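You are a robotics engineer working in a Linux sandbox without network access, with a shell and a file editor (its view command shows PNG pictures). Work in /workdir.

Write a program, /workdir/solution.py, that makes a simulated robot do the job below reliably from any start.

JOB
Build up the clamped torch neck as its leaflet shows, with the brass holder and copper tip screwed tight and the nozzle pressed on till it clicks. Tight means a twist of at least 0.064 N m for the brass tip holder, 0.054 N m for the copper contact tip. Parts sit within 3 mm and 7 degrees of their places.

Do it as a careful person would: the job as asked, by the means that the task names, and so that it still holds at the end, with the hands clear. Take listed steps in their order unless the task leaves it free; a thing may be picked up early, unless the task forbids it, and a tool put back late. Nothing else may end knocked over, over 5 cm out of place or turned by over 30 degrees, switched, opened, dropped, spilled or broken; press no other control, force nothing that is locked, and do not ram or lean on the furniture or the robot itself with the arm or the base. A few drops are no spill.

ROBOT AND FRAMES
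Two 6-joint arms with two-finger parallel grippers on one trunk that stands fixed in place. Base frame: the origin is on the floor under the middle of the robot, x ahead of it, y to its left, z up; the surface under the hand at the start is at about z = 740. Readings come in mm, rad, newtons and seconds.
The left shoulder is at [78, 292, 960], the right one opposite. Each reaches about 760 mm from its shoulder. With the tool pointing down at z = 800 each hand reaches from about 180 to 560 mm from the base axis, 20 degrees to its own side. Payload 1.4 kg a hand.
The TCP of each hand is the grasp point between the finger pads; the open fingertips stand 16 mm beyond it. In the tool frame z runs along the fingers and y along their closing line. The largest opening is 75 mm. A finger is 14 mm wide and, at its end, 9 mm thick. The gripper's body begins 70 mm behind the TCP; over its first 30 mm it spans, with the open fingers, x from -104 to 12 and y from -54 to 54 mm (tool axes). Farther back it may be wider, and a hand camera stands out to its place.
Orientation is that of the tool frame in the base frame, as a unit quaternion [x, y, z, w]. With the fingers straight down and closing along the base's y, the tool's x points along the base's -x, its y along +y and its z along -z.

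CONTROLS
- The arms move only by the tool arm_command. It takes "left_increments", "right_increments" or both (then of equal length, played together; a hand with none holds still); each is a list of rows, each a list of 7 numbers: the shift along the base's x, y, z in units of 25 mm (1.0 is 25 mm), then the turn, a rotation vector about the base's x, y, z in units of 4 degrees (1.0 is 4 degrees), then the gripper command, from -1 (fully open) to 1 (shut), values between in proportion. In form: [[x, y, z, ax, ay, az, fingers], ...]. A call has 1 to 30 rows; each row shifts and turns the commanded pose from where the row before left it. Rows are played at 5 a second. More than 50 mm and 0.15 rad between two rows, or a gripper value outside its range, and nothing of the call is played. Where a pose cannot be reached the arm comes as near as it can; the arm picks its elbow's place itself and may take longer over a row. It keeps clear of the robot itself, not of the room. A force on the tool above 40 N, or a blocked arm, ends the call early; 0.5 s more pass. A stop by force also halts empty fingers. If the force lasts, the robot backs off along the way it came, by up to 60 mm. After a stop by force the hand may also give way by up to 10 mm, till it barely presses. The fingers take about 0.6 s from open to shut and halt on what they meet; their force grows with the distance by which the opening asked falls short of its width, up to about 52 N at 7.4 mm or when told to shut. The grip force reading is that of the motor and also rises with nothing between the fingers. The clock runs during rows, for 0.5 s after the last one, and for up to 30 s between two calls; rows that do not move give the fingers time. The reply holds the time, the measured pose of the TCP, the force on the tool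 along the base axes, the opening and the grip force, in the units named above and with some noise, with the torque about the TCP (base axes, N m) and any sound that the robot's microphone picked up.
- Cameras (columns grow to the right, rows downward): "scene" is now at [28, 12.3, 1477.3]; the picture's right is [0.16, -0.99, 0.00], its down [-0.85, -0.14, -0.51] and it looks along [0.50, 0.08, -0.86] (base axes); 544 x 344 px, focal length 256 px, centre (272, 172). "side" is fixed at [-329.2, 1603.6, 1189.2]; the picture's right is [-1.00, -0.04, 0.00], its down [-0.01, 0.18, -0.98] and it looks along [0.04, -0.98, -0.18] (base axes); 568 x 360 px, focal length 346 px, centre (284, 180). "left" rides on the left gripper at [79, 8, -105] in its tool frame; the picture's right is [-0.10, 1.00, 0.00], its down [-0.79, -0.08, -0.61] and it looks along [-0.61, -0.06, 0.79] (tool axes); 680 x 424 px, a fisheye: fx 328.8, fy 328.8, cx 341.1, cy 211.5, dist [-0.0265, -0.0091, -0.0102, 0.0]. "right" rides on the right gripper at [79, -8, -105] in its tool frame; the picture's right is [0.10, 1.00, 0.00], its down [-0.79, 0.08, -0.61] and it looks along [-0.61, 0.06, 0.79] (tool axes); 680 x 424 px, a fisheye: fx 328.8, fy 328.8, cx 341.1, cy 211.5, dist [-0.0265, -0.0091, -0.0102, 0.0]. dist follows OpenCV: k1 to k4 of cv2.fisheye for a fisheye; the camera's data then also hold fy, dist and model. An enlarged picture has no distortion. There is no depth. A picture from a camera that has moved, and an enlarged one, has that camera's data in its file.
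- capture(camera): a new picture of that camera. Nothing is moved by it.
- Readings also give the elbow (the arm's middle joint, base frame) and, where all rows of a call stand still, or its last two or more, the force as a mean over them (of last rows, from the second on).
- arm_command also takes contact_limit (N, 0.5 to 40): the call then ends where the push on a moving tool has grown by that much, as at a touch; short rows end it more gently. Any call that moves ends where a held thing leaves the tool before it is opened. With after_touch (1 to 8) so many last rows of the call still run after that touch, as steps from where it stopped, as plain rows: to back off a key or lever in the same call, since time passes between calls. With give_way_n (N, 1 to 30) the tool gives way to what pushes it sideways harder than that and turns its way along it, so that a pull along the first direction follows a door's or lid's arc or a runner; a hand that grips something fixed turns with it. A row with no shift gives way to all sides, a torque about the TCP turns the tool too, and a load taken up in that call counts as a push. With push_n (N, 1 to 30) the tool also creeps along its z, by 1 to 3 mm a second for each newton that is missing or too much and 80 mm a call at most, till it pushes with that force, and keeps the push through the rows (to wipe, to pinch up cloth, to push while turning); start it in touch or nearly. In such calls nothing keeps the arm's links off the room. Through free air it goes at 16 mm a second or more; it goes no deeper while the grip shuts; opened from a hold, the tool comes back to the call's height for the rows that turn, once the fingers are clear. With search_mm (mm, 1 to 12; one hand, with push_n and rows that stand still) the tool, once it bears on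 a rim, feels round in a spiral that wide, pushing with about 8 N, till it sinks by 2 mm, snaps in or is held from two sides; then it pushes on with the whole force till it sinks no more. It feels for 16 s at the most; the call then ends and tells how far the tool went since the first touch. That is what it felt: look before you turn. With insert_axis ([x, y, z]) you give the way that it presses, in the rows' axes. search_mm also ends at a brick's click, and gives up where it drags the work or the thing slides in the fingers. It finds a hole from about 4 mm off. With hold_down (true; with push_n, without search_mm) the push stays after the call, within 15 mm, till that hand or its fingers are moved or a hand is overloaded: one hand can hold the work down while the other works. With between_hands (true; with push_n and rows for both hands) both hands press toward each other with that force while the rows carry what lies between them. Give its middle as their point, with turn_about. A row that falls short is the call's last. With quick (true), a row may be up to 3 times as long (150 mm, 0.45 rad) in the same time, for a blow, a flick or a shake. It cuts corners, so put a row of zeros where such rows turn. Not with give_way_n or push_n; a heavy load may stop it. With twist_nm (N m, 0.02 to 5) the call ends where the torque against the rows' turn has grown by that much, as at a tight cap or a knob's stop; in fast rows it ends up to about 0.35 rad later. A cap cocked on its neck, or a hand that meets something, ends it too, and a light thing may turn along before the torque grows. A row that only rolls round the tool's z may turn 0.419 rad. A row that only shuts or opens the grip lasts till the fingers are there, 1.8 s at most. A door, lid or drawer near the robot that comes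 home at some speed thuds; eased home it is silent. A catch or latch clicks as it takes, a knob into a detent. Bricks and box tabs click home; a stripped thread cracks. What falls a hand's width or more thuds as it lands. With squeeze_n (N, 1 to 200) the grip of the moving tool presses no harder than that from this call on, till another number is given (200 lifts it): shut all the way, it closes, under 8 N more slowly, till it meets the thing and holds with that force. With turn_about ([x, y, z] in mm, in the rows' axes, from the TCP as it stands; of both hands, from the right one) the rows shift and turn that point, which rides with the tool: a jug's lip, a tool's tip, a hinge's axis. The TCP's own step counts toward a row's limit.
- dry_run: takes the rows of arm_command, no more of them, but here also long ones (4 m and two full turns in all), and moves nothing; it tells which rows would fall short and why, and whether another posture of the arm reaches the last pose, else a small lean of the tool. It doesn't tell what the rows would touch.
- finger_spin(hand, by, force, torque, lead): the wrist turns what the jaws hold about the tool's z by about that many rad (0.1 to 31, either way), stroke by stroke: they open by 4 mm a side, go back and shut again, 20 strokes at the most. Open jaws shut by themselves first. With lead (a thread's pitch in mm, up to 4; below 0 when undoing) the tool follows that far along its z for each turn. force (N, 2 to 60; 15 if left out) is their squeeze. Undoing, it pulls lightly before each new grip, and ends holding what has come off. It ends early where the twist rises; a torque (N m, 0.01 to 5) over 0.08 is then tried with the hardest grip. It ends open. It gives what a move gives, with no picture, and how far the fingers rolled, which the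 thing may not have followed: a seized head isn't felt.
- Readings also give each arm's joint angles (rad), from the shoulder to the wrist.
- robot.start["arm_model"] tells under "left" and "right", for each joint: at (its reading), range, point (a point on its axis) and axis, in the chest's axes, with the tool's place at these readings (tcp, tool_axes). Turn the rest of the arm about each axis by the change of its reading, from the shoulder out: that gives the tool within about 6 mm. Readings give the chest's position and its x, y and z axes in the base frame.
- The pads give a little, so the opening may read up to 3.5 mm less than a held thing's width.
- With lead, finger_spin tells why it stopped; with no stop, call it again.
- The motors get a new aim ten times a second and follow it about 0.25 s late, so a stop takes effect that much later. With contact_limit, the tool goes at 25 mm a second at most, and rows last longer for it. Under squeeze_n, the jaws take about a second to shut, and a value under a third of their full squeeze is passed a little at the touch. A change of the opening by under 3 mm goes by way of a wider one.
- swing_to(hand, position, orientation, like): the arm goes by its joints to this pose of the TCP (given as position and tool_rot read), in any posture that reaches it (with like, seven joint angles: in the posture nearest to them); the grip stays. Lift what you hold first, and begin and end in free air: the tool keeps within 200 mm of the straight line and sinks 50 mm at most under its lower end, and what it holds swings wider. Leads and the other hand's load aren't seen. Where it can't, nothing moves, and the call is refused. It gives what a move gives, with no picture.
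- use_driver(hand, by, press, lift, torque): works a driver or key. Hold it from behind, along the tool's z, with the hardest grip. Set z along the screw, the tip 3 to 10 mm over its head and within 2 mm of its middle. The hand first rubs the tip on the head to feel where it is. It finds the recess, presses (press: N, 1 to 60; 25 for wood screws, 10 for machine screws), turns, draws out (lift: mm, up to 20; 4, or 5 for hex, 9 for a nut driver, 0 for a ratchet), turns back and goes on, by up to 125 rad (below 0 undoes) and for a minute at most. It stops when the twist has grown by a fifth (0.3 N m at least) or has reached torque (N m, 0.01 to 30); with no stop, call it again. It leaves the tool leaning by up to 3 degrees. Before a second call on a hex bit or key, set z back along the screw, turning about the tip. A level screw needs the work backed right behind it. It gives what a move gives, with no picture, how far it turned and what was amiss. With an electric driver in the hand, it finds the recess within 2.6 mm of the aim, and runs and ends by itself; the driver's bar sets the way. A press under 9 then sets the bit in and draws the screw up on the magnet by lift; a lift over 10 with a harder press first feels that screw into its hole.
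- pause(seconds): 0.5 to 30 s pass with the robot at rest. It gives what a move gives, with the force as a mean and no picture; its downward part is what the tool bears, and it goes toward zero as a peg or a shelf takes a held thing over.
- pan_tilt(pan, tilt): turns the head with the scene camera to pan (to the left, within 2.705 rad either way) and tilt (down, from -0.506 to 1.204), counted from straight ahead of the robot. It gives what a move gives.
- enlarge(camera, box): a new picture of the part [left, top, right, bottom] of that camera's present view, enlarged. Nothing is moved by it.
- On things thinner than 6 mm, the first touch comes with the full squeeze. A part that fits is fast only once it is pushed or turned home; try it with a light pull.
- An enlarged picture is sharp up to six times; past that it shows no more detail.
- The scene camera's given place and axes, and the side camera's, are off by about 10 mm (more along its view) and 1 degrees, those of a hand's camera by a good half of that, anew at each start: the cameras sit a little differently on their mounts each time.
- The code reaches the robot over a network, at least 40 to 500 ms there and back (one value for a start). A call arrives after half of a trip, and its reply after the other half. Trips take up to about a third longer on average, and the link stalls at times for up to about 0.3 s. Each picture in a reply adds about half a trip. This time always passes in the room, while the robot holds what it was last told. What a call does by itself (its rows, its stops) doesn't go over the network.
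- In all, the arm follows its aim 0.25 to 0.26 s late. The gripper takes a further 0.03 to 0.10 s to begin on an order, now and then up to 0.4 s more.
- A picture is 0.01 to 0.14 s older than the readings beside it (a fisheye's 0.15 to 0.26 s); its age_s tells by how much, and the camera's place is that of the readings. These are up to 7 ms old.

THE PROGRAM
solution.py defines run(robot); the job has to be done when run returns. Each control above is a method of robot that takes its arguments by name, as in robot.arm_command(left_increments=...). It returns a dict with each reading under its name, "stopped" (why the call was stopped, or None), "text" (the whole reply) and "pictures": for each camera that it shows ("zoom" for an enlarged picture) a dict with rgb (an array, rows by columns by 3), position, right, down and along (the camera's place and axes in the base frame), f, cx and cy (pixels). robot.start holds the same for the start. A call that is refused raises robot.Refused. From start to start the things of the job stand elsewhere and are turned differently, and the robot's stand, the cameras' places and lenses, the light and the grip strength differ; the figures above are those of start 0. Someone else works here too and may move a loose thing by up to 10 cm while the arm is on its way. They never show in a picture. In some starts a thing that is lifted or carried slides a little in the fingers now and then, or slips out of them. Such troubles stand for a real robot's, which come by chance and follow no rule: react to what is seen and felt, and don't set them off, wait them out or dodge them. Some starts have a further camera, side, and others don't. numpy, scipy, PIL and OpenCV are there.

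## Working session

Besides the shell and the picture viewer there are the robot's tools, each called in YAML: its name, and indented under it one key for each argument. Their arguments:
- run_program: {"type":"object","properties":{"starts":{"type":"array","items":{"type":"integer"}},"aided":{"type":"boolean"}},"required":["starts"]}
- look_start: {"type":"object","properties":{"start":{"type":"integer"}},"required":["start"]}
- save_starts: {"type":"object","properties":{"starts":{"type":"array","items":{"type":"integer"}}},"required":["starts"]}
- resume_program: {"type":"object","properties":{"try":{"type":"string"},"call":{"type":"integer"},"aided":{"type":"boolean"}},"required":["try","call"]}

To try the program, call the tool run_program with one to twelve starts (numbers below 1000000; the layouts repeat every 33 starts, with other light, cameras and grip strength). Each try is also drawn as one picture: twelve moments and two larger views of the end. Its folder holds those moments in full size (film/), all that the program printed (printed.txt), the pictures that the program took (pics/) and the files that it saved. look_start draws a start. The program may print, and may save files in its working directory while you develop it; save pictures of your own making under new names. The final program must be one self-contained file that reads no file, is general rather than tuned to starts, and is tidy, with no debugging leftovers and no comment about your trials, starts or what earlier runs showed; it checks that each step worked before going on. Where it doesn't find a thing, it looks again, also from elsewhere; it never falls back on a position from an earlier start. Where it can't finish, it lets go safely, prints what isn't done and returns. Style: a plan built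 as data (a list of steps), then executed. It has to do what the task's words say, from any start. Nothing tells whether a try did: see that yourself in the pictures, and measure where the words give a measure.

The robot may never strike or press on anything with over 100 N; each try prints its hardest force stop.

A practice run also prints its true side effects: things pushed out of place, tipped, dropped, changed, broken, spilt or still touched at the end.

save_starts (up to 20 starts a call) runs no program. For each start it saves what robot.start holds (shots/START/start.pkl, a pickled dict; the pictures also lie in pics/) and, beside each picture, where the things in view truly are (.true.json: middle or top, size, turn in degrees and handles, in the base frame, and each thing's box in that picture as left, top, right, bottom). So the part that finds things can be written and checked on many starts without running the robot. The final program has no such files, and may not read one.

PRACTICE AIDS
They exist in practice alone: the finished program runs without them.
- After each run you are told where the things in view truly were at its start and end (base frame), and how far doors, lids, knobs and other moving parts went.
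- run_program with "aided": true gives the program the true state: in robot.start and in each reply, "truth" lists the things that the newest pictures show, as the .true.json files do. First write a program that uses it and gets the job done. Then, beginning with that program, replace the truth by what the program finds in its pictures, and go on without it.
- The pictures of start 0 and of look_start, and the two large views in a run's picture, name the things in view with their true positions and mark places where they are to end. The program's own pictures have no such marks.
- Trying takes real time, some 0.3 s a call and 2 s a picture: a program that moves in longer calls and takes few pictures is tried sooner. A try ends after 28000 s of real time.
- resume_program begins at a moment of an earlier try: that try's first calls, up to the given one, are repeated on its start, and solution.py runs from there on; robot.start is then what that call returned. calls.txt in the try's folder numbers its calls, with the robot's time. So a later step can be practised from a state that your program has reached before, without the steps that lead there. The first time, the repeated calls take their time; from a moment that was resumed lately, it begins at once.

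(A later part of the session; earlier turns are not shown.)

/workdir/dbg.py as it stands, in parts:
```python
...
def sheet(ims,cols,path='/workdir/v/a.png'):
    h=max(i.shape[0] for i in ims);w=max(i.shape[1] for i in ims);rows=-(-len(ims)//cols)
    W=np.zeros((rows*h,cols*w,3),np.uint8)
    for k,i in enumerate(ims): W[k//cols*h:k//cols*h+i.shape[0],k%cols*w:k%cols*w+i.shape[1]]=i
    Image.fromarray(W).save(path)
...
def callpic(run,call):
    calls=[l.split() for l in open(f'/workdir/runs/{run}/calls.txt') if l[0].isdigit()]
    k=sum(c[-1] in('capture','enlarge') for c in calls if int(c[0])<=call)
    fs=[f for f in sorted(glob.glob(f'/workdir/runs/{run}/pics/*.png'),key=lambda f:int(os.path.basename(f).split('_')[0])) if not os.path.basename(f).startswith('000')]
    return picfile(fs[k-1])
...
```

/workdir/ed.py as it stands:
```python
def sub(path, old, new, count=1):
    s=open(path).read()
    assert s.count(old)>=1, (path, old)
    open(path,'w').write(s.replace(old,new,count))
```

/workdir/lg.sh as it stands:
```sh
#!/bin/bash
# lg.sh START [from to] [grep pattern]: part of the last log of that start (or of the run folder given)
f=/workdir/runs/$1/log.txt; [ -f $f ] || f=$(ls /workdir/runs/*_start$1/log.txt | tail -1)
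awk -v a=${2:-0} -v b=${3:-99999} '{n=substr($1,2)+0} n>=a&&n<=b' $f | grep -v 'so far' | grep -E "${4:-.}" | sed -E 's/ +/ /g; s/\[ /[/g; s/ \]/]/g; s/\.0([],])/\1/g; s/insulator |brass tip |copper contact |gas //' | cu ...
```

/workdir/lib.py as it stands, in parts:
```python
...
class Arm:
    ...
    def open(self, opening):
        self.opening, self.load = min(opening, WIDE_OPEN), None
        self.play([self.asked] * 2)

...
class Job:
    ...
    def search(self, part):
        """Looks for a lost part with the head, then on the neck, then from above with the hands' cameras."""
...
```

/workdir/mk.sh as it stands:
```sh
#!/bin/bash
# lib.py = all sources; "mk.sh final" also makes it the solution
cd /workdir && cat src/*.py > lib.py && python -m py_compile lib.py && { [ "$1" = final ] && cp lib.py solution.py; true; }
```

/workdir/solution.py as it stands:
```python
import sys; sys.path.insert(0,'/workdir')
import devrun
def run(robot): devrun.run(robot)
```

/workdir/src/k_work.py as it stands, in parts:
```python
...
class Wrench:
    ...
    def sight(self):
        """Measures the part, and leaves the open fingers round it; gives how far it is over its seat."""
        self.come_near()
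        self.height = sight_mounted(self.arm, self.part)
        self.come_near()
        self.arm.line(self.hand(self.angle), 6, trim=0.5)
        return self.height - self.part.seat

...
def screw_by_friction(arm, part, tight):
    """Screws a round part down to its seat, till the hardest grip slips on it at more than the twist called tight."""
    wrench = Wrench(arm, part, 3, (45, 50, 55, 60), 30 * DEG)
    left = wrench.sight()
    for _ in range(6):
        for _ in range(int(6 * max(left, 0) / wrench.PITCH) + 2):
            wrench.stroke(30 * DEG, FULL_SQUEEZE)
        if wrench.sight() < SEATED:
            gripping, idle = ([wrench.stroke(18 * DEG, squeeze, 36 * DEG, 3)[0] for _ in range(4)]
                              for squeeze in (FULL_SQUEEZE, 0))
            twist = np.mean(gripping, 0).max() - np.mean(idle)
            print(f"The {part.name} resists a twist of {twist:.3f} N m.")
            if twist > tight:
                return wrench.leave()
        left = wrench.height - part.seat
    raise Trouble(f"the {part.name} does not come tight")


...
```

```bash
cd /workdir; cat > t35.py <<'E'
"""Tip screwing in aided runs: true yaw at each sight, strokes, twist pieces."""
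import re,glob,sys,numpy as np
num=r'[-\d.e]+'
for f in sorted(sum((glob.glob('runs/%s_*/log.txt'%r) for r in sys.argv[1:]),[])):
    out=[];n=0;on=False;y0=None;G=[]
    for l in open(f):
        if 'STEP 7' in l: on=True
        if 'STEP 8' in l: on=False
        if not on: continue
        m=re.search(r'see .*tip on .*rel \[(.*?)\].*\(\[.*?\], (-?\d+),',l)
        if m:
            y=int(m[2]);y0=y if y0 is None else y0
            out.append('%s(%+d h%.1f)'%('n%d '%n if n else 'y%d '%y0,(y-y0+30)%360-30,float(re.findall(num,m[1])[2])-18));n=0
        if 'stroke 30' in l: n+=1
        m=re.search(r'stroke 18\.\.-18 \[(.*?)\]',l)
        if m: G.append([float(x) for x in re.findall(num,m[1])])
        m=re.search(r'twist of (\S+)',l)
        if m: g=np.array(G[:4])-np.mean(G[4:]);out.append('T%s %s'%(m[1],g.max(1).round(2)));G=[]
    print(f[5:-8],*out)
E
python t35.py 054 056 055
```

```text
054_start111 T0.149 [0.18 0.15 0.13 0.2 ]
054_start146 T0.134 [0.16 0.16 0.1  0.15]
054_start53 T0.176 [0.15 0.18 0.18 0.18]
054_start54 T0.108 [0.12 0.1  0.11 0.14]
054_start55 T0.146 [0.14 0.12 0.22 0.15]
054_start56 T0.160 [0.17 0.15 0.18 0.13]
054_start57 T0.174 [0.17 0.2  0.19 0.16]
054_start58 T0.153 [0.17 0.21 0.17 0.13]
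054_start59 T0.107 [0.06 0.14 0.1  0.13]
054_start60 T0.105 [0.12 0.14 0.11 0.13]
054_start61 T0.152 [0.17 0.15 0.16 0.15]
054_start62 T0.096 [0.01 0.12 0.14 0.13]
055_start63 T0.168 [0.15 0.17 0.2  0.16]
055_start65 T0.097 [0.1  0.13 0.12 0.09]
055_start67 T0.095 [0.09 0.09 0.13 0.13]
055_start69
055_start71 T0.135 [0.11 0.18 0.15 0.16]
055_start73 T0.156 [0.18 0.18 0.15 0.18]
055_start75 T0.133 [0.15 0.15 0.16 0.12]
055_start77 T0.117 [0.17 0.11 0.15 0.15]
055_start79 T0.164 [0.19 0.22 0.16 0.17]
055_start81 T0.173 [0.19 0.19 0.12 0.19]
055_start83 T0.142 [0.13 0.16 0.15 0.16]
055_start85 T0.159 [0.17 0.19 0.13 0.14]
056_start86 T0.125 [0.16 0.13 0.13 0.14]
056_start87 T0.049 [0.02 0.07 0.01 0.11] T0.143 [0.18 0.16 0.16 0.09]
056_start88 T0.089 [0.11 0.09 0.09 0.07]
056_start89 T0.184 [0.14 0.18 0.23 0.18]
056_start90 T0.154 [0.14 0.12 0.16 0.19]
056_start91 T0.158 [0.17 0.16 0.17 0.17]
056_start92 T0.118 [0.13 0.1  0.12 0.16]
056_start93 T0.176 [0.19 0.21 0.16 0.16]
056_start94 T0.208 [0.18 0.22 0.23 0.2 ]
056_start95 T0.127 [0.16 0.13 0.12 0.09]
056_start96 T0.138 [0.17 0.15 0.12 0.12]
056_start97 T0.124 [0.14 0.14 0.12 0.15]
```

```bash
cd /workdir; sed -i 's/\\(\\\[\.\*?\\\], (-?\\d+),/\\(\\[.*?\\], (-?[\\d.]+),/; s/y=int(m\[2\])/y=round(float(m[2]))/' t35.py; python t35.py 054 056 055 046 | cut -c5-150; W=200 ./lg.sh 87 329 397 'stroke' | head -8
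```

```text
start36
start37 y165 (+0 h3.6) n23 (-15 h0.7) T0.155 [0.15 0.16 0.19 0.19]
start39 y132 (+0 h3.8) n22 (+0 h0.7) T0.125 [0.15 0.12 0.16 0.15]
start40 y-49 (+0 h3.5) n22 (+0 h0.6) T0.164 [0.16 0.17 0.18 0.16]
start41 y32 (+0 h3.9) n22 (-1 h0.4) T0.163 [0.17 0.16 0.18 0.16]
start44 y-19 (+0 h4.1) n23 (+0 h0.5) T0.131 [0.14 0.11 0.12 0.15]
start45 y-126 (+0 h3.9) n22 (-1 h0.4) T0.122 [0.13 0.11 0.16 0.11]
start50 y75 (+0 h3.3) n21 (+1 h0.5) T0.143 [0.14 0.18 0.11 0.14]
start51 y94 (+0 h3.5) n21 (+0 h0.8) T0.143 [0.19 0.12 0.17 0.13]
start52 y-16 (+0 h3.9) n22 (+0 h0.5) T0.121 [0.12 0.13 0.11 0.15]
start74 y33 (+0 h4.2) n22 (-1 h0.4) T0.153 [0.13 0.14 0.17 0.18]
start78 y-126 (+0 h3.7) n22 (-14 h0.5) T0.130 [0.14 0.16 0.12 0.12]
start111 y-127 (+0 h4.1) n22 (+0 h0.6) T0.149 [0.18 0.15 0.13 0.2 ]
start146 y4 (+0 h4.1) n22 (+0 h0.5) T0.134 [0.16 0.16 0.1  0.15]
start53 y-14 (+0 h3.5) n22 (+0 h0.6) T0.176 [0.15 0.18 0.18 0.18]
start54 y-112 (+0 h3.7) n22 (-1 h0.6) T0.108 [0.12 0.1  0.11 0.14]
start55 y50 (+0 h3.9) n22 (-1 h0.4) T0.146 [0.14 0.12 0.22 0.15]
start56 y73 (+0 h4.3) n22 (+1 h0.5) T0.160 [0.17 0.15 0.18 0.13]
start57 y-18 (+0 h3.5) n21 (-1 h0.7) T0.174 [0.17 0.2  0.19 0.16]
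start58 y-24 (+0 h3.6) n22 (+0 h0.6) T0.153 [0.17 0.21 0.17 0.13]
start59 y116 (+0 h3.5) n21 (+0 h0.6) T0.107 [0.06 0.14 0.1  0.13]
start60 y24 (+0 h4.1) n22 (+0 h0.4) T0.105 [0.12 0.14 0.11 0.13]
start61 y-12 (+0 h3.6) n21 (+0 h0.5) T0.152 [0.17 0.15 0.16 0.15]
start62 y141 (+0 h3.7) n22 (-1 h0.6) T0.096 [0.01 0.12 0.14 0.13]
start63 y117 (+0 h3.5) n21 (+0 h0.7) T0.168 [0.15 0.17 0.2  0.16]
start65 y-16 (+0 h3.3) n21 (+1 h0.7) T0.097 [0.1  0.13 0.12 0.09]
start67 y-29 (+0 h3.7) n22 (+0 h0.6) T0.095 [0.09 0.09 0.13 0.13]
start69
start71 y136 (+0 h3.5) n22 (+0 h0.4) T0.135 [0.11 0.18 0.15 0.16]
start73 y-61 (+0 h3.5) n21 (+0 h0.5) T0.156 [0.18 0.18 0.15 0.18]
start75 y-81 (+0 h3.7) n22 (+0 h0.5) T0.133 [0.15 0.15 0.16 0.12]
start77 y13 (+0 h4.2) n22 (+0 h0.4) T0.117 [0.17 0.11 0.15 0.15]
start79 y-62 (+0 h4.0) n23 (+0 h0.5) T0.164 [0.19 0.22 0.16 0.17]
start81 y-73 (+0 h3.5) n21 (+0 h0.6) T0.173 [0.19 0.19 0.12 0.19]
start83 y79 (+0 h3.5) n22 (+0 h0.7) T0.142 [0.13 0.16 0.15 0.16]
start85 y-16 (+0 h4.0) n22 (+0 h0.4) T0.159 [0.17 0.19 0.13 0.14]
start86 y134 (+0 h3.4) n21 (+0 h0.3) T0.125 [0.16 0.13 0.13 0.14]
start87 y-108 (+0 h2.7) n16 (+122 h0.9) T0.049 [0.02 0.07 0.01 0.11] n4 (+0 h0.4) T0.143 [0.18 0.16 0.16 0.09]
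start88 y51 (+0 h3.7) n22 (-1 h0.3) T0.089 [0.11 0.09 0.09 0.07]
start89 y73 (+0 h4.2) n22 (+1 h0.5) T0.184 [0.14 0.18 0.23 0.18]
start90 y-15 (+0 h3.5) n22 (+0 h0.7) T0.154 [0.14 0.12 0.16 0.19]
start91 y-84 (+0 h3.5) n21 (+0 h0.6) T0.158 [0.17 0.16 0.17 0.17]
start92 y118 (+0 h3.6) n22 (+0 h0.5) T0.118 [0.13 0.1  0.12 0.16]
start93 y20 (+0 h3.7) n21 (+1 h0.6) T0.176 [0.19 0.21 0.16 0.16]
start94 y-14 (+0 h3.9) n22 (-1 h0.4) T0.208 [0.18 0.22 0.23 0.2 ]
start95 y140 (+0 h3.4) n21 (-1 h0.5) T0.127 [0.16 0.13 0.12 0.09]
start96 y60 (+0 h3.5) n22 (-16 h0.7) T0.138 [0.17 0.15 0.12 0.12]
start97 y160 (+0 h3.4) n21 (+0 h0.6) T0.124 [0.14 0.14 0.12 0.15]
[334 556s] stroke 30..-30 [0.07] False [21.3 8.2] miss [0.75 -1.92 3.05]
[338 564s] stroke 30..-30 [0.1] False [22.6 8.5] miss [-0.1 -0.8 1.28]
[342 572s] stroke 30..-30 [0.03] False [22.6 8.4] miss [0.46 -1.95 0.68]
[346 581s] stroke 30..-30 [0.09] False [22.5 8.4] miss [0.71 -1.24 2.03]
[350 589s] stroke 30..-30 [0.11] False [22.4 8.5] miss [0.38 -1.26 1.29]
[354 597s] stroke 30..-30 [0.09] False [22.4 7.7] miss [-0.25 -1.5 -0.04]
[358 605s] stroke 30..-30 [0.02] False [22.1 8.3] miss [0.3 -1.43 1.34]
[362 614s] stroke 30..-30 [0.11] False [22.6 8.6] miss [-0.06 -0.81 -0.13]
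```

```bash
cd /workdir; cat > t36.py <<'E'
"""Holder screwing in aided runs: true yaw at each sight, strokes."""
import re,glob,sys,numpy as np
num=r'[-\d.e]+'
for f in sorted(sum((glob.glob('runs/%s_*/log.txt'%r) for r in sys.argv[1:]),[])):
    out=[];n='';on=False;y0=None
    for l in open(f):
        if 'STEP 4' in l: on=True
        if 'STEP 5' in l: on=False
        if not on: continue
        m=re.search(r'see .*holder on .*rel \[(.*?)\].*\(\[.*?\], (-?[\d.]+),',l)
        if m:
            y=round(float(m[2]));y0=y if y0 is None else y0
            out.append('%s(%+d h%.1f)'%(n,(y-y0+30)%360-30,float(re.findall(num,m[1])[2])));n=''
        m=re.search(r'stroke (\S+)\.\.(\S+) .* (True|False)',l)
        if m: n+='.' if m[3]=='False' else 'F'
    print(f[10:-8],*out)
E
python t36.py 054 056 055 046 | cut -c5-120; W=200 ./lg.sh 96 0 9999 'stroke .*(True|False)|see .*holder on' | awk '{print}' | grep -v "stroke 30..-30\|stroke 18..-18" | tail -9
```

```text
36 (+0 h3.8) ............(+21 h1.5) ......F(+0 h0.5) F(+0 h0.8) (+0 h0.7)
37 (+0 h3.8) ............(+21 h1.6) ......F(+0 h0.6) F(+0 h0.6)
39 (+0 h3.8) ............(+13 h1.5) ......F(+0 h0.6) F(+0 h0.5)
40 (+0 h3.5) ............(+22 h1.6) ......F(+0 h0.5) F(+0 h0.5)
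41 (+0 h3.6) ............(+27 h1.6) ......F(+0 h0.6) F(+0 h0.4)
44 (+0 h3.6) ............(+18 h1.5) ......F(+0 h0.5) F(+0 h0.4)
45 (+0 h3.9) ............(+1 h1.5) ......F(+0 h0.4) F(+0 h0.5)
50 (+0 h3.6) ............(+19 h1.5) ......F(+0 h0.5) F(+0 h0.3)
51 (+0 h3.9) ............(+1 h1.6) ......F(+0 h0.6) F(+0 h0.6)
52 (+0 h3.9) ............(+23 h1.6) ......F(-1 h0.5) F(-1 h0.5)
74 (+0 h3.9) ............(+2 h1.5) ......F(+0 h0.5) F(+0 h0.5)
78 (+0 h0.6) ........(+266 h0.4) ........(+148 h0.3) (-26 h2.9) (-26 h3.9) ............(-25 h1.5) ......F(-26 h0.5) 
111 (+0 h0.8) ........(+241 h0.5) ........(+127 h2.8) (+127 h3.8) (+127 h4.0) ............(+128 h1.6) ......F(+127 h
146 (+0 h3.8) ............(+21 h1.6) ......F(+0 h0.6) F(+0 h0.7)
53 (+0 h3.8) ............(+22 h1.7) ......F(+0 h0.5) F(+0 h0.5)
54 (+0 h3.7) ............(+21 h1.6) ......F(+0 h0.6) F(+0 h0.6)
55 (+0 h3.8) ............(+22 h1.6) ......F(+0 h0.4) F(+0 h0.4)
56 (+0 h3.6) ............(+18 h1.6) ......F(-15 h0.4) F(-15 h0.4)
57 (+0 h3.6) ............(+22 h1.5) ......F(+0 h0.6) F(+0 h0.6)
58 (+0 h3.7) ............(+21 h1.4) ......F(+0 h0.5) F(+0 h0.5)
59 (+0 h3.7) ............(+14 h1.5) ......F(+0 h0.5) F(+0 h0.6)
60 (+0 h3.8) ............(+22 h1.6) ......F(+0 h0.5) F(+0 h0.5)
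61 (+0 h3.7) ............(+19 h1.6) ......F(+0 h0.6) F(+0 h0.5)
62 (+0 h3.8) ............(+22 h1.7) ......F(+0 h0.5) F(+0 h0.5)
63 (+0 h3.8) ............(+22 h1.6) ......F(+0 h0.5) F(+0 h0.5)
65 (+0 h3.4) ............(+21 h1.6) ......F(+0 h0.5) F(+0 h0.6)
67 (+0 h3.8) ............(+21 h1.5) ......F(+0 h0.5) F(+0 h0.5)
69 (+0 h3.8) ............(+3 h1.4) ......F(+1 h0.5) F(+1 h0.5)
71 (+0 h3.5) ............(+20 h1.5) ......F(+0 h0.5) F(+0 h0.5)
73 ........(+0 h0.3) ........(+240 h0.4) (+39 h3.3) (+39 h3.8) ............(+60 h1.6) ......F(+39 h0.7) F(+39 h0.6)
75 (+0 h3.8) ............(+21 h1.6) ......F(+0 h0.5) F(+0 h0.5)
77 (+0 h3.8) ............(+19 h1.6) ......F(+0 h0.6) F(+0 h0.5)
79 (+0 h4.0) ............(+21 h1.6) ......F(+0 h0.5) F(+0 h0.5)
81 (+0 h3.6) ............(+21 h1.6) ......F(+1 h0.4) F(+1 h0.5)
83 (+0 h3.8) ............(+21 h1.5) ......F(-15 h0.5) F(-15 h0.4)
85 (+0 h3.8) ............(+1 h1.5) ......F(+0 h0.4) F(+0 h0.5)
86 (+0 h3.6) ............(+21 h1.6) ......F(+0 h0.5) F(+0 h0.5)
87 (+0 h3.8) ............(+21 h1.5) ......F(-15 h0.5) F(-15 h0.5)
88 (+0 h3.7) ............(+21 h1.6) ......F(-1 h0.5) F(-1 h0.4)
89 (+0 h3.8) ............(+20 h1.6) ......F(+0 h-0.0) F(+0 h0.5)
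90 (+0 h3.9) ............(+22 h1.4) ......F(+0 h0.5) F(+0 h0.5)
91 (+0 h3.7) ............(+23 h1.6) ......F(+0 h0.5) F(+0 h0.6)
92 (+0 h3.6) ............(+13 h1.4) ......F(+0 h0.6) F(+0 h0.5)
93 (+0 h3.7) ............(+20 h1.4) ......F(+0 h0.5) F(+0 h0.4)
94 (+0 h3.9) ............(+21 h1.6) ......F(+0 h0.5) F(+0 h0.5)
95 (+0 h3.7) ............(+21 h1.5) ......F(+0 h0.5) F(+0 h0.5)
96 (+0 h3.8) ............(+21 h1.6) ......F(+0 h0.5) F(+0 h0.5)
97 (+0 h3.7) ............(+21 h1.6) ......F(+0 h0.6) F(+0 h0.5)
[203 309s] stroke 22..-38 [0.06 0.06 0.09 0.05] False [26.4 11.4 11.4 11.4 11.4] miss [0.05 -1.47 -0.39]
[210 319s] stroke 22..-38 [0.04 0.11 0.07 0.07] False [26.5 11.4 11.4 11.4 11.4] miss [-0.11 -1.25 0.89]
[217 330s] stroke 22..-38 [0.05 0.05 0.08 0.05] False [26.1 11.4 11.4 11.4 11.4] miss [-0.27 -0.67 1.37]
[224 340s] stroke 22..-38 [0.06 0.06 0.05 0.07] False [26.4 11.5 11.5 11.5 11.5] miss [-0.21 -0.84 0.75]
[231 350s] stroke 22..-38 [0.11 0.11 0.02 0.12] False [26.3 11.1 11.1 11.1 11.1] miss [-0.12 -0.95 0.31]
[237 360s] stroke 22..-23 [0.16 0.29 0.18] True [26.1 11.3 11.7 12.9] miss [-0.69 -0.12 0.69]
[240 361s] see holder on [-0.84 0.82 -0.82 0.07 0.19 -21.01] 0.81 306 | rel [-0.84 0.82 0.54] gap 25.6 ([606, 125, 896], 13, 0, [883, 909])
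[245 369s] stroke 1..-10 [0.12] True [25.6 11.8] miss [-0.01 -0.69 1.64]
[248 371s] see holder on [-1.14 0.64 0.24 -0. 0.21 -0.37] 0.82 306 | rel [-1.14 0.64 0.54] gap 26.0 ([606, 125, 896], 13, 0, [883, 909])
```

```bash
cd /workdir; for s in 56 83 87 89 86; do echo $s; W=200 ./lg.sh $s 0 9999 'stroke .*True|see .*holder (on|held)' | cut -c1-150| tail -7 | sed -E 's/see holder (on|held) \[[^]]*\]/\1/'; done
```

```text
56
[134 185s] on 0.93 252 | rel [-0.87 0.61 3.81] gap 28.1 ([588, -57, 899], -3, 0, [886, 912])
[178 248s] on 0.93 252 | rel [-0.82 -0.79 3.64] gap 26.1 ([588, -57, 899], -3, 0, [886, 912])
[230 349s] on 0.90 252 | rel [-0.83 0.13 1.55] gap 26.2 ([588, -57, 897], 15, 0, [884, 910])
[276 419s] stroke 20..-25 [0.03 0.17 0.18] True [26.4 11.4 11.4 12.1] miss [-0.57 0.21 -1.11]
[279 421s] on 0.92 306 | rel [-0.89 -0.13 0.44] gap 26.2 ([588, -57, 896], -18, 0, [883, 909])
[284 428s] stroke -13..-20 [0.28] True [26.2 11.9] miss [-1.33 -0.5 -0.12]
[287 430s] on 0.76 306 | rel [-0.96 -0.23 0.43] gap 25.5 ([588, -57, 896], -18, 0, [883, 909])
83
[132 207s] on 0.74 306 | rel [-1.2 0.74 3.8] gap 28.0 ([556, 25, 899], 61, 0, [886, 912])
[134 207s] on 0.75 306 | rel [-1.26 0.79 3.83] gap 28.0 ([556, 25, 899], 61, 0, [886, 912])
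[186 320s] on 0.94 306 | rel [-0.38 1.03 1.52] gap 25.4 ([556, 25, 897], 82, 0, [884, 910])
[232 398s] stroke 21..-24 [0.1 0.14 0.29] True [26.5 11.1 11.1 11.9] miss [-0. -0.12 -0.06]
[235 399s] on 0.96 306 | rel [-0.76 1.05 0.46] gap 25.7 ([556, 25, 896], 46, 0, [883, 909])
[241 409s] stroke -15..-27 [0.26 0.22] True [25.7 11.6 12.1] miss [-0.82 -0.2 1.3]
[244 410s] on 0.93 306 | rel [-0.57 0.85 0.43] gap 26.0 ([556, 25, 896], 46, 0, [883, 909])
87
[133 206s] on 0.83 306 | rel [-1.23 0.6 3.76] gap 27.9 ([556, 75, 899], 6, 0, [886, 912])
[135 206s] on 0.84 306 | rel [-1.3 0.64 3.78] gap 27.9 ([556, 75, 899], 6, 0, [886, 912])
[187 320s] on 0.88 306 | rel [-0.42 0.82 1.51] gap 26.6 ([556, 75, 897], 27, 0, [884, 910])
[233 400s] stroke 22..-23 [0.11 0.14 0.3] True [26.3 11.2 11.2 11.8] miss [-0.43 -0.08 -0.69]
[236 402s] on 0.94 306 | rel [-0.9 0.96 0.49] gap 25.9 ([556, 75, 896], -9, 0, [883, 909])
[242 412s] stroke -15..-27 [0.33 0.11] True [25.9 11.6 12.] miss [-0.47 -0.43 1.81]
[245 414s] on 0.96 306 | rel [-0.87 1.05 0.53] gap 26.0 ([556, 75, 896], -9, 0, [883, 909])
89
[130 182s] on 0.93 306 | rel [-1.04 0.7 3.65] gap 27.8 ([588, -57, 899], -4, 0, [886, 912])
[174 246s] on 0.93 252 | rel [-1.27 -0.65 3.77] gap 26.0 ([588, -57, 899], -4, 0, [886, 912])
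[226 350s] on 0.88 252 | rel [-1.1 0.19 1.61] gap 26.2 ([588, -57, 897], 16, 0, [884, 910])
[271 423s] stroke 22..-8 [0.12 0.17] True [26.3 11.4 12.] miss [0.25 -0.78 -0.12]
[274 424s] on 0.91 306 | rel [-1.19 -0.48 -0.04] gap 25.9 ([588, -57, 896], -4, 0, [883, 909])
[279 433s] stroke 2..-8 [0.2] True [25.9 12.] miss [-0.2 0.33 0.95]
[282 434s] on 0.89 306 | rel [-1.02 -0.41 0.45] gap 26.2 ([588, -57, 896], -4, 0, [883, 909])
86
[144 222s] on 0.84 306 | rel [-1.15 -0.33 3.77] gap 27.8 ([446, 411, 899], 168, 0, [886, 912])
[146 222s] on 0.82 306 | rel [-0.97 -0.34 3.6] gap 27.8 ([446, 411, 899], 168, 0, [886, 912])
[198 336s] on 0.97 252 | rel [-0.83 0.34 1.58] gap 26.2 ([446, 411, 897], -171, 0, [884, 910])
[243 415s] stroke 21..-9 [0.16 0.16] True [26.2 11. 11.9] miss [0.56 -0.41 0.88]
[246 416s] on 0.91 306 | rel [-1.16 -0.17 0.5] gap 26.0 ([446, 411, 896], 168, 0, [883, 909])
[251 427s] stroke 1..-9 [0.18] True [26. 11.9] miss [0.51 -0.72 2.21]
[254 428s] on 0.91 306 | rel [-1.22 -0.22 0.51] gap 26.3 ([446, 411, 896], 168, 0, [883, 909])
```

```bash
cd /workdir; python - <<'E'
from ed import sub
sub('src/k_work.py','''till the hardest grip slips on it at more than the twist called tight."""''','''till the hardest grip slips on it well over the twist called tight."""''')
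sub('src/k_work.py','''    left = wrench.sight()
    for _ in range(6):
        for _ in range(int(6 * max(left, 0) / wrench.PITCH) + 2):''','''    left = max(wrench.sight(), part.loose - part.seat + 0.5)
    for _ in range(6):
        for _ in range(int(6 * max(left, 0) / wrench.PITCH) + 2):''')
sub('src/k_work.py','if twist > tight:','if twist > 1.4 * tight:')
E
./mk.sh
sed -n 60,104p src/b_shapes.py; python - <<'E'
from dbg import *
ims=[callpic('054_start58',c)['rgb'][::-1,::-1] for c in (370,486,532,538)]
sheet([cv2.resize(i,None,fx=.8,fy=.8) for i in ims],2)
E
```

```text
                facing = [((out * s[1] - UP * s[0]) * (eye - points)).sum(1) > 0 for s in (sides[k - 1], sides[k])]
                convex = sides[k - 1, 0] * dz > sides[k - 1, 1] * dr
                keep = ((facing[0] != facing[1]) & convex) | ((r, z) in self.rims)
                if (r, z) in self.bevels:
                    keep |= (eye[2] - z) * (z - self.section[:, 1].mean()) > 0
                found.append((points[keep], directions[keep]))
            cosine = (r + (eye[2] - z) * dr / dz) / max(np.hypot(*eye[:2]), 1e-6) if dz > 2 else 1
            if abs(cosine) < 0.98:
                for angle in heading(eye) + np.arccos(cosine) * np.array([-1, 1]):
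                    out = np.array([np.cos(angle), np.sin(angle), 0])
                    flanks.append((out * r + UP * z, out * (r + dr) + UP * (z + dz)))
        points, directions = joined(found + [segments(flanks, step, 0.4)])
        seen = ~self.hides(points, eye)
        return points[seen], directions[seen]


class Prism:
    """A bar along z whose sides stand at even angles, this far from its axis; the first one faces x."""

    def __init__(self, sides, length, bore=None, stride=1):
        self.length, self.bore, self.stride, self.count = length, bore, stride, len(sides)
        angle = np.arange(self.count) * 2 * np.pi / self.count
        self.faces = np.vstack([np.c_[np.cos(angle), np.sin(angle), 0 * angle], UP, -UP])
        self.limits = np.r_[sides, length, 0]
        meeting = [[k, (k + 1) % self.count, -1] for k in range(self.count)]
        self.corners = np.array([np.linalg.solve(self.faces[three], self.limits[three] - 0.07) for three in meeting])

    def hides(self, points, eye):
        return behind_convex(points, eye, self.faces, self.limits - 0.1)

    def edges(self, eye, step):
        *facing, top, bottom = self.faces @ eye > self.limits
        low, high, sides = self.corners, self.corners + (self.length - 0.15) * UP, range(self.count)
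        pairs = [(low[k - 1], high[k - 1]) for k in sides if facing[k - 1] or facing[k]]
        pairs += [(high[k - 1], high[k]) for k in sides if facing[k] or top]
        pairs += [(low[k - 1], low[k]) for k in sides if facing[k] or bottom]
        holes = [circle(self.bore, z, step)[:2] for z, seen in ((self.length, top), (0, bottom)) if seen and self.bore]
        return joined([segments(pairs, step * self.stride)] + holes)


def tube(outer, bore, length, bevel):
    rims = [(r, z) for r in (outer, bore) for z in (bevel, length - bevel)]
    return Lathe([(bore + bevel, 0), (outer - bevel, 0), (outer, bevel), (outer, length - bevel),
                  (outer - bevel, length), (bore + bevel, length), (bore, length - bevel), (bore, bevel)], bevels=rims)
```

View /workdir/v/a.png

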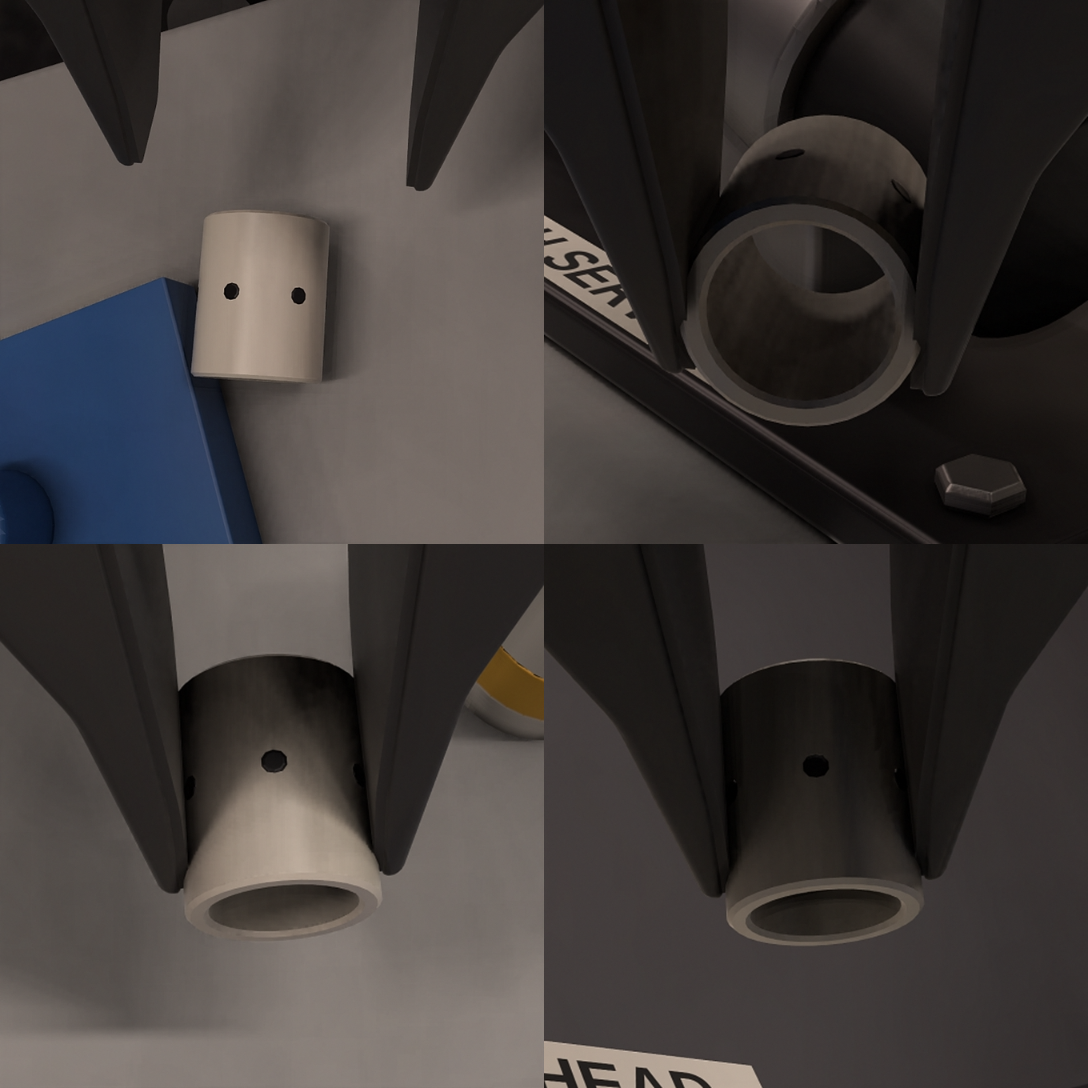

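```bash
cd /workdir && ./mk.sh final && python chk.py; cp solution.py old/final_v3.py; wc -l solution.py; ls; cat mk.sh chk.py
```

```text
2139 120 ['open(']
2139 solution.py
__pycache__
benches.pkl
cal.py
chk.py
dbg.py
dev.py
dev.sol
devrun.py
ed.py
exp.py
heads.pkl
ims.py
kin.py
last.sh
lg.sh
lib.py
m31.pkl
mk.sh
mont.py
neckfits.pkl
o1.txt
o2.txt
old
pics
pm.py
poses.pkl
prof
runs
shapefit.py
short.sol
shots
solution.py
src
st.py
start0
stress.sol
t1.py
t10.py
t11.py
t12.py
t13.py
t14.py
t15.py
t16.py
t17.py
t18.py
t19.py
t2.py
t20.py
t21.py
t22.py
t23.py
t24.py
t25.py
t26.py
t27.py
t28.py
t29.py
t3.py
t30.py
t31.py
t32.py
t33.py
t34.py
t35.py
t36.py
t4.py
t5.py
t6.py
t7.py
t8.new
t8.out
t8.py
t9.py
v
v.sh
vis.py
#!/bin/bash
# lib.py = all sources; "mk.sh final" also makes it the solution
cd /workdir && cat src/*.py > lib.py && python -m py_compile lib.py && { [ "$1" = final ] && cp lib.py solution.py; true; }
import ast,collections,re
s=open('/workdir/solution.py').read();t=ast.parse(s)
words=collections.Counter(re.findall(r'[A-Za-z_]\w*',re.sub(r'""".*?"""|#.*','',s,flags=re.S*0)))
for n in ast.walk(t):
    if isinstance(n,(ast.FunctionDef,ast.ClassDef)) and words[n.name]<2 and not n.name.startswith('__') and n.name!='run': print('unused',n.name)
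    if isinstance(n,ast.Name) and isinstance(n.ctx,ast.Store) and words[n.id]<2: print('unused name',n.id)
    if isinstance(n,ast.Attribute) and isinstance(n.ctx,ast.Store) and words[n.attr]<2: print('unused attr',n.attr)
    if isinstance(n,ast.FunctionDef):
        loads={x.id for x in ast.walk(n) if isinstance(x,ast.Name) and isinstance(x.ctx,ast.Load)}
        for x in ast.walk(n):
            if isinstance(x,ast.Name) and isinstance(x.ctx,ast.Store) and x.id not in loads and x.id!='_': print('local',n.name,x.id)
        for a in n.args.args:
            if a.arg not in loads and a.arg!='self': print('arg',n.name,a.arg)
print(len(s.splitlines()),max(map(len,s.splitlines())),[w for w in('open(','truth','pickle','os.') if re.search(r'(?<![\w.])'+re.escape(w),s)])
```

```bash
cd /workdir && grep -n "open(" solution.py | head -20; grep -nEi "start [0-9]|trial|run [0-9]|debug|earlier run" solution.py | head; sed -n 1,60p solution.py
```

```text
954:    def open(self, opening):
1755:    arm.open(PUSHING_GAP)
1775:    arm.open(arm.gap + 5)
1777:    arm.open(place.opening)
1830:    arm.open(2 * part.radius + 14)
1893:            self.arm.open(self.opening)
1958:        arm.open(wrench.opening)
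2090:                arm.open(max(arm.opening, arm.gap + 12))
"""Builds up the clamped torch neck: insulator ring, tip holder, gas diffuser, contact tip and nozzle.

The head camera finds the neck and the parts by fitting their outlines. Each arm learns its own errors from looks at
the neck, measures how a part lies in its fingers, and feels it into place. The steps are listed in PLAN, at the end.
"""
import math
from contextlib import suppress
from dataclasses import dataclass, field
from itertools import product

import cv2
import numpy as np
from scipy.spatial import cKDTree

UP = np.array([0.0, 0.0, 1.0])
DEG = np.pi / 180


# ---------------------------------------------------------------- geometry (mm, rad; poses are 4 x 4)

def unit(v):
    v = np.asarray(v, float)
    return v / np.linalg.norm(v, axis=-1, keepdims=True)


def rotation(vector):
    x, y, z = map(float, vector)
    angle = math.hypot(x, y, z) or 1.0
    s, c = math.sin(angle) / angle, 2 * (math.sin(angle / 2) / angle) ** 2
    return np.array([[1 - c * (y * y + z * z), c * x * y - s * z, c * x * z + s * y],
                     [c * x * y + s * z, 1 - c * (x * x + z * z), c * y * z - s * x],
                     [c * x * z - s * y, c * y * z + s * x, 1 - c * (x * x + y * y)]])


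def rotvec(R):
    half = np.array([R[2, 1] - R[1, 2], R[0, 2] - R[2, 0], R[1, 0] - R[0, 1]]) / 2
    if np.trace(R) > 2.99:
        return half * (1 + half @ half / 6)
    return cv2.Rodrigues(np.ascontiguousarray(R))[0].ravel()


def swing(a, b):
    """The shortest rotation that takes direction a to direction b."""
    axis = np.cross(a, b)
    if np.linalg.norm(axis) < 1e-9:
        return np.eye(3) if np.dot(a, b) > 0 else rotation(np.pi * unit(np.cross(a, [1, 2, 3])))
    return rotation(unit(axis) * np.arctan2(np.linalg.norm(axis), np.dot(a, b)))


def frame(p=(0, 0, 0), R=None):
    T = np.eye(4)
    T[:3, 3] = p
    if R is not None:
        T[:3, :3] = R
    return T


def spun(angle, p=(0, 0, 0)):
    return frame(p, rotation(angle * UP))
```

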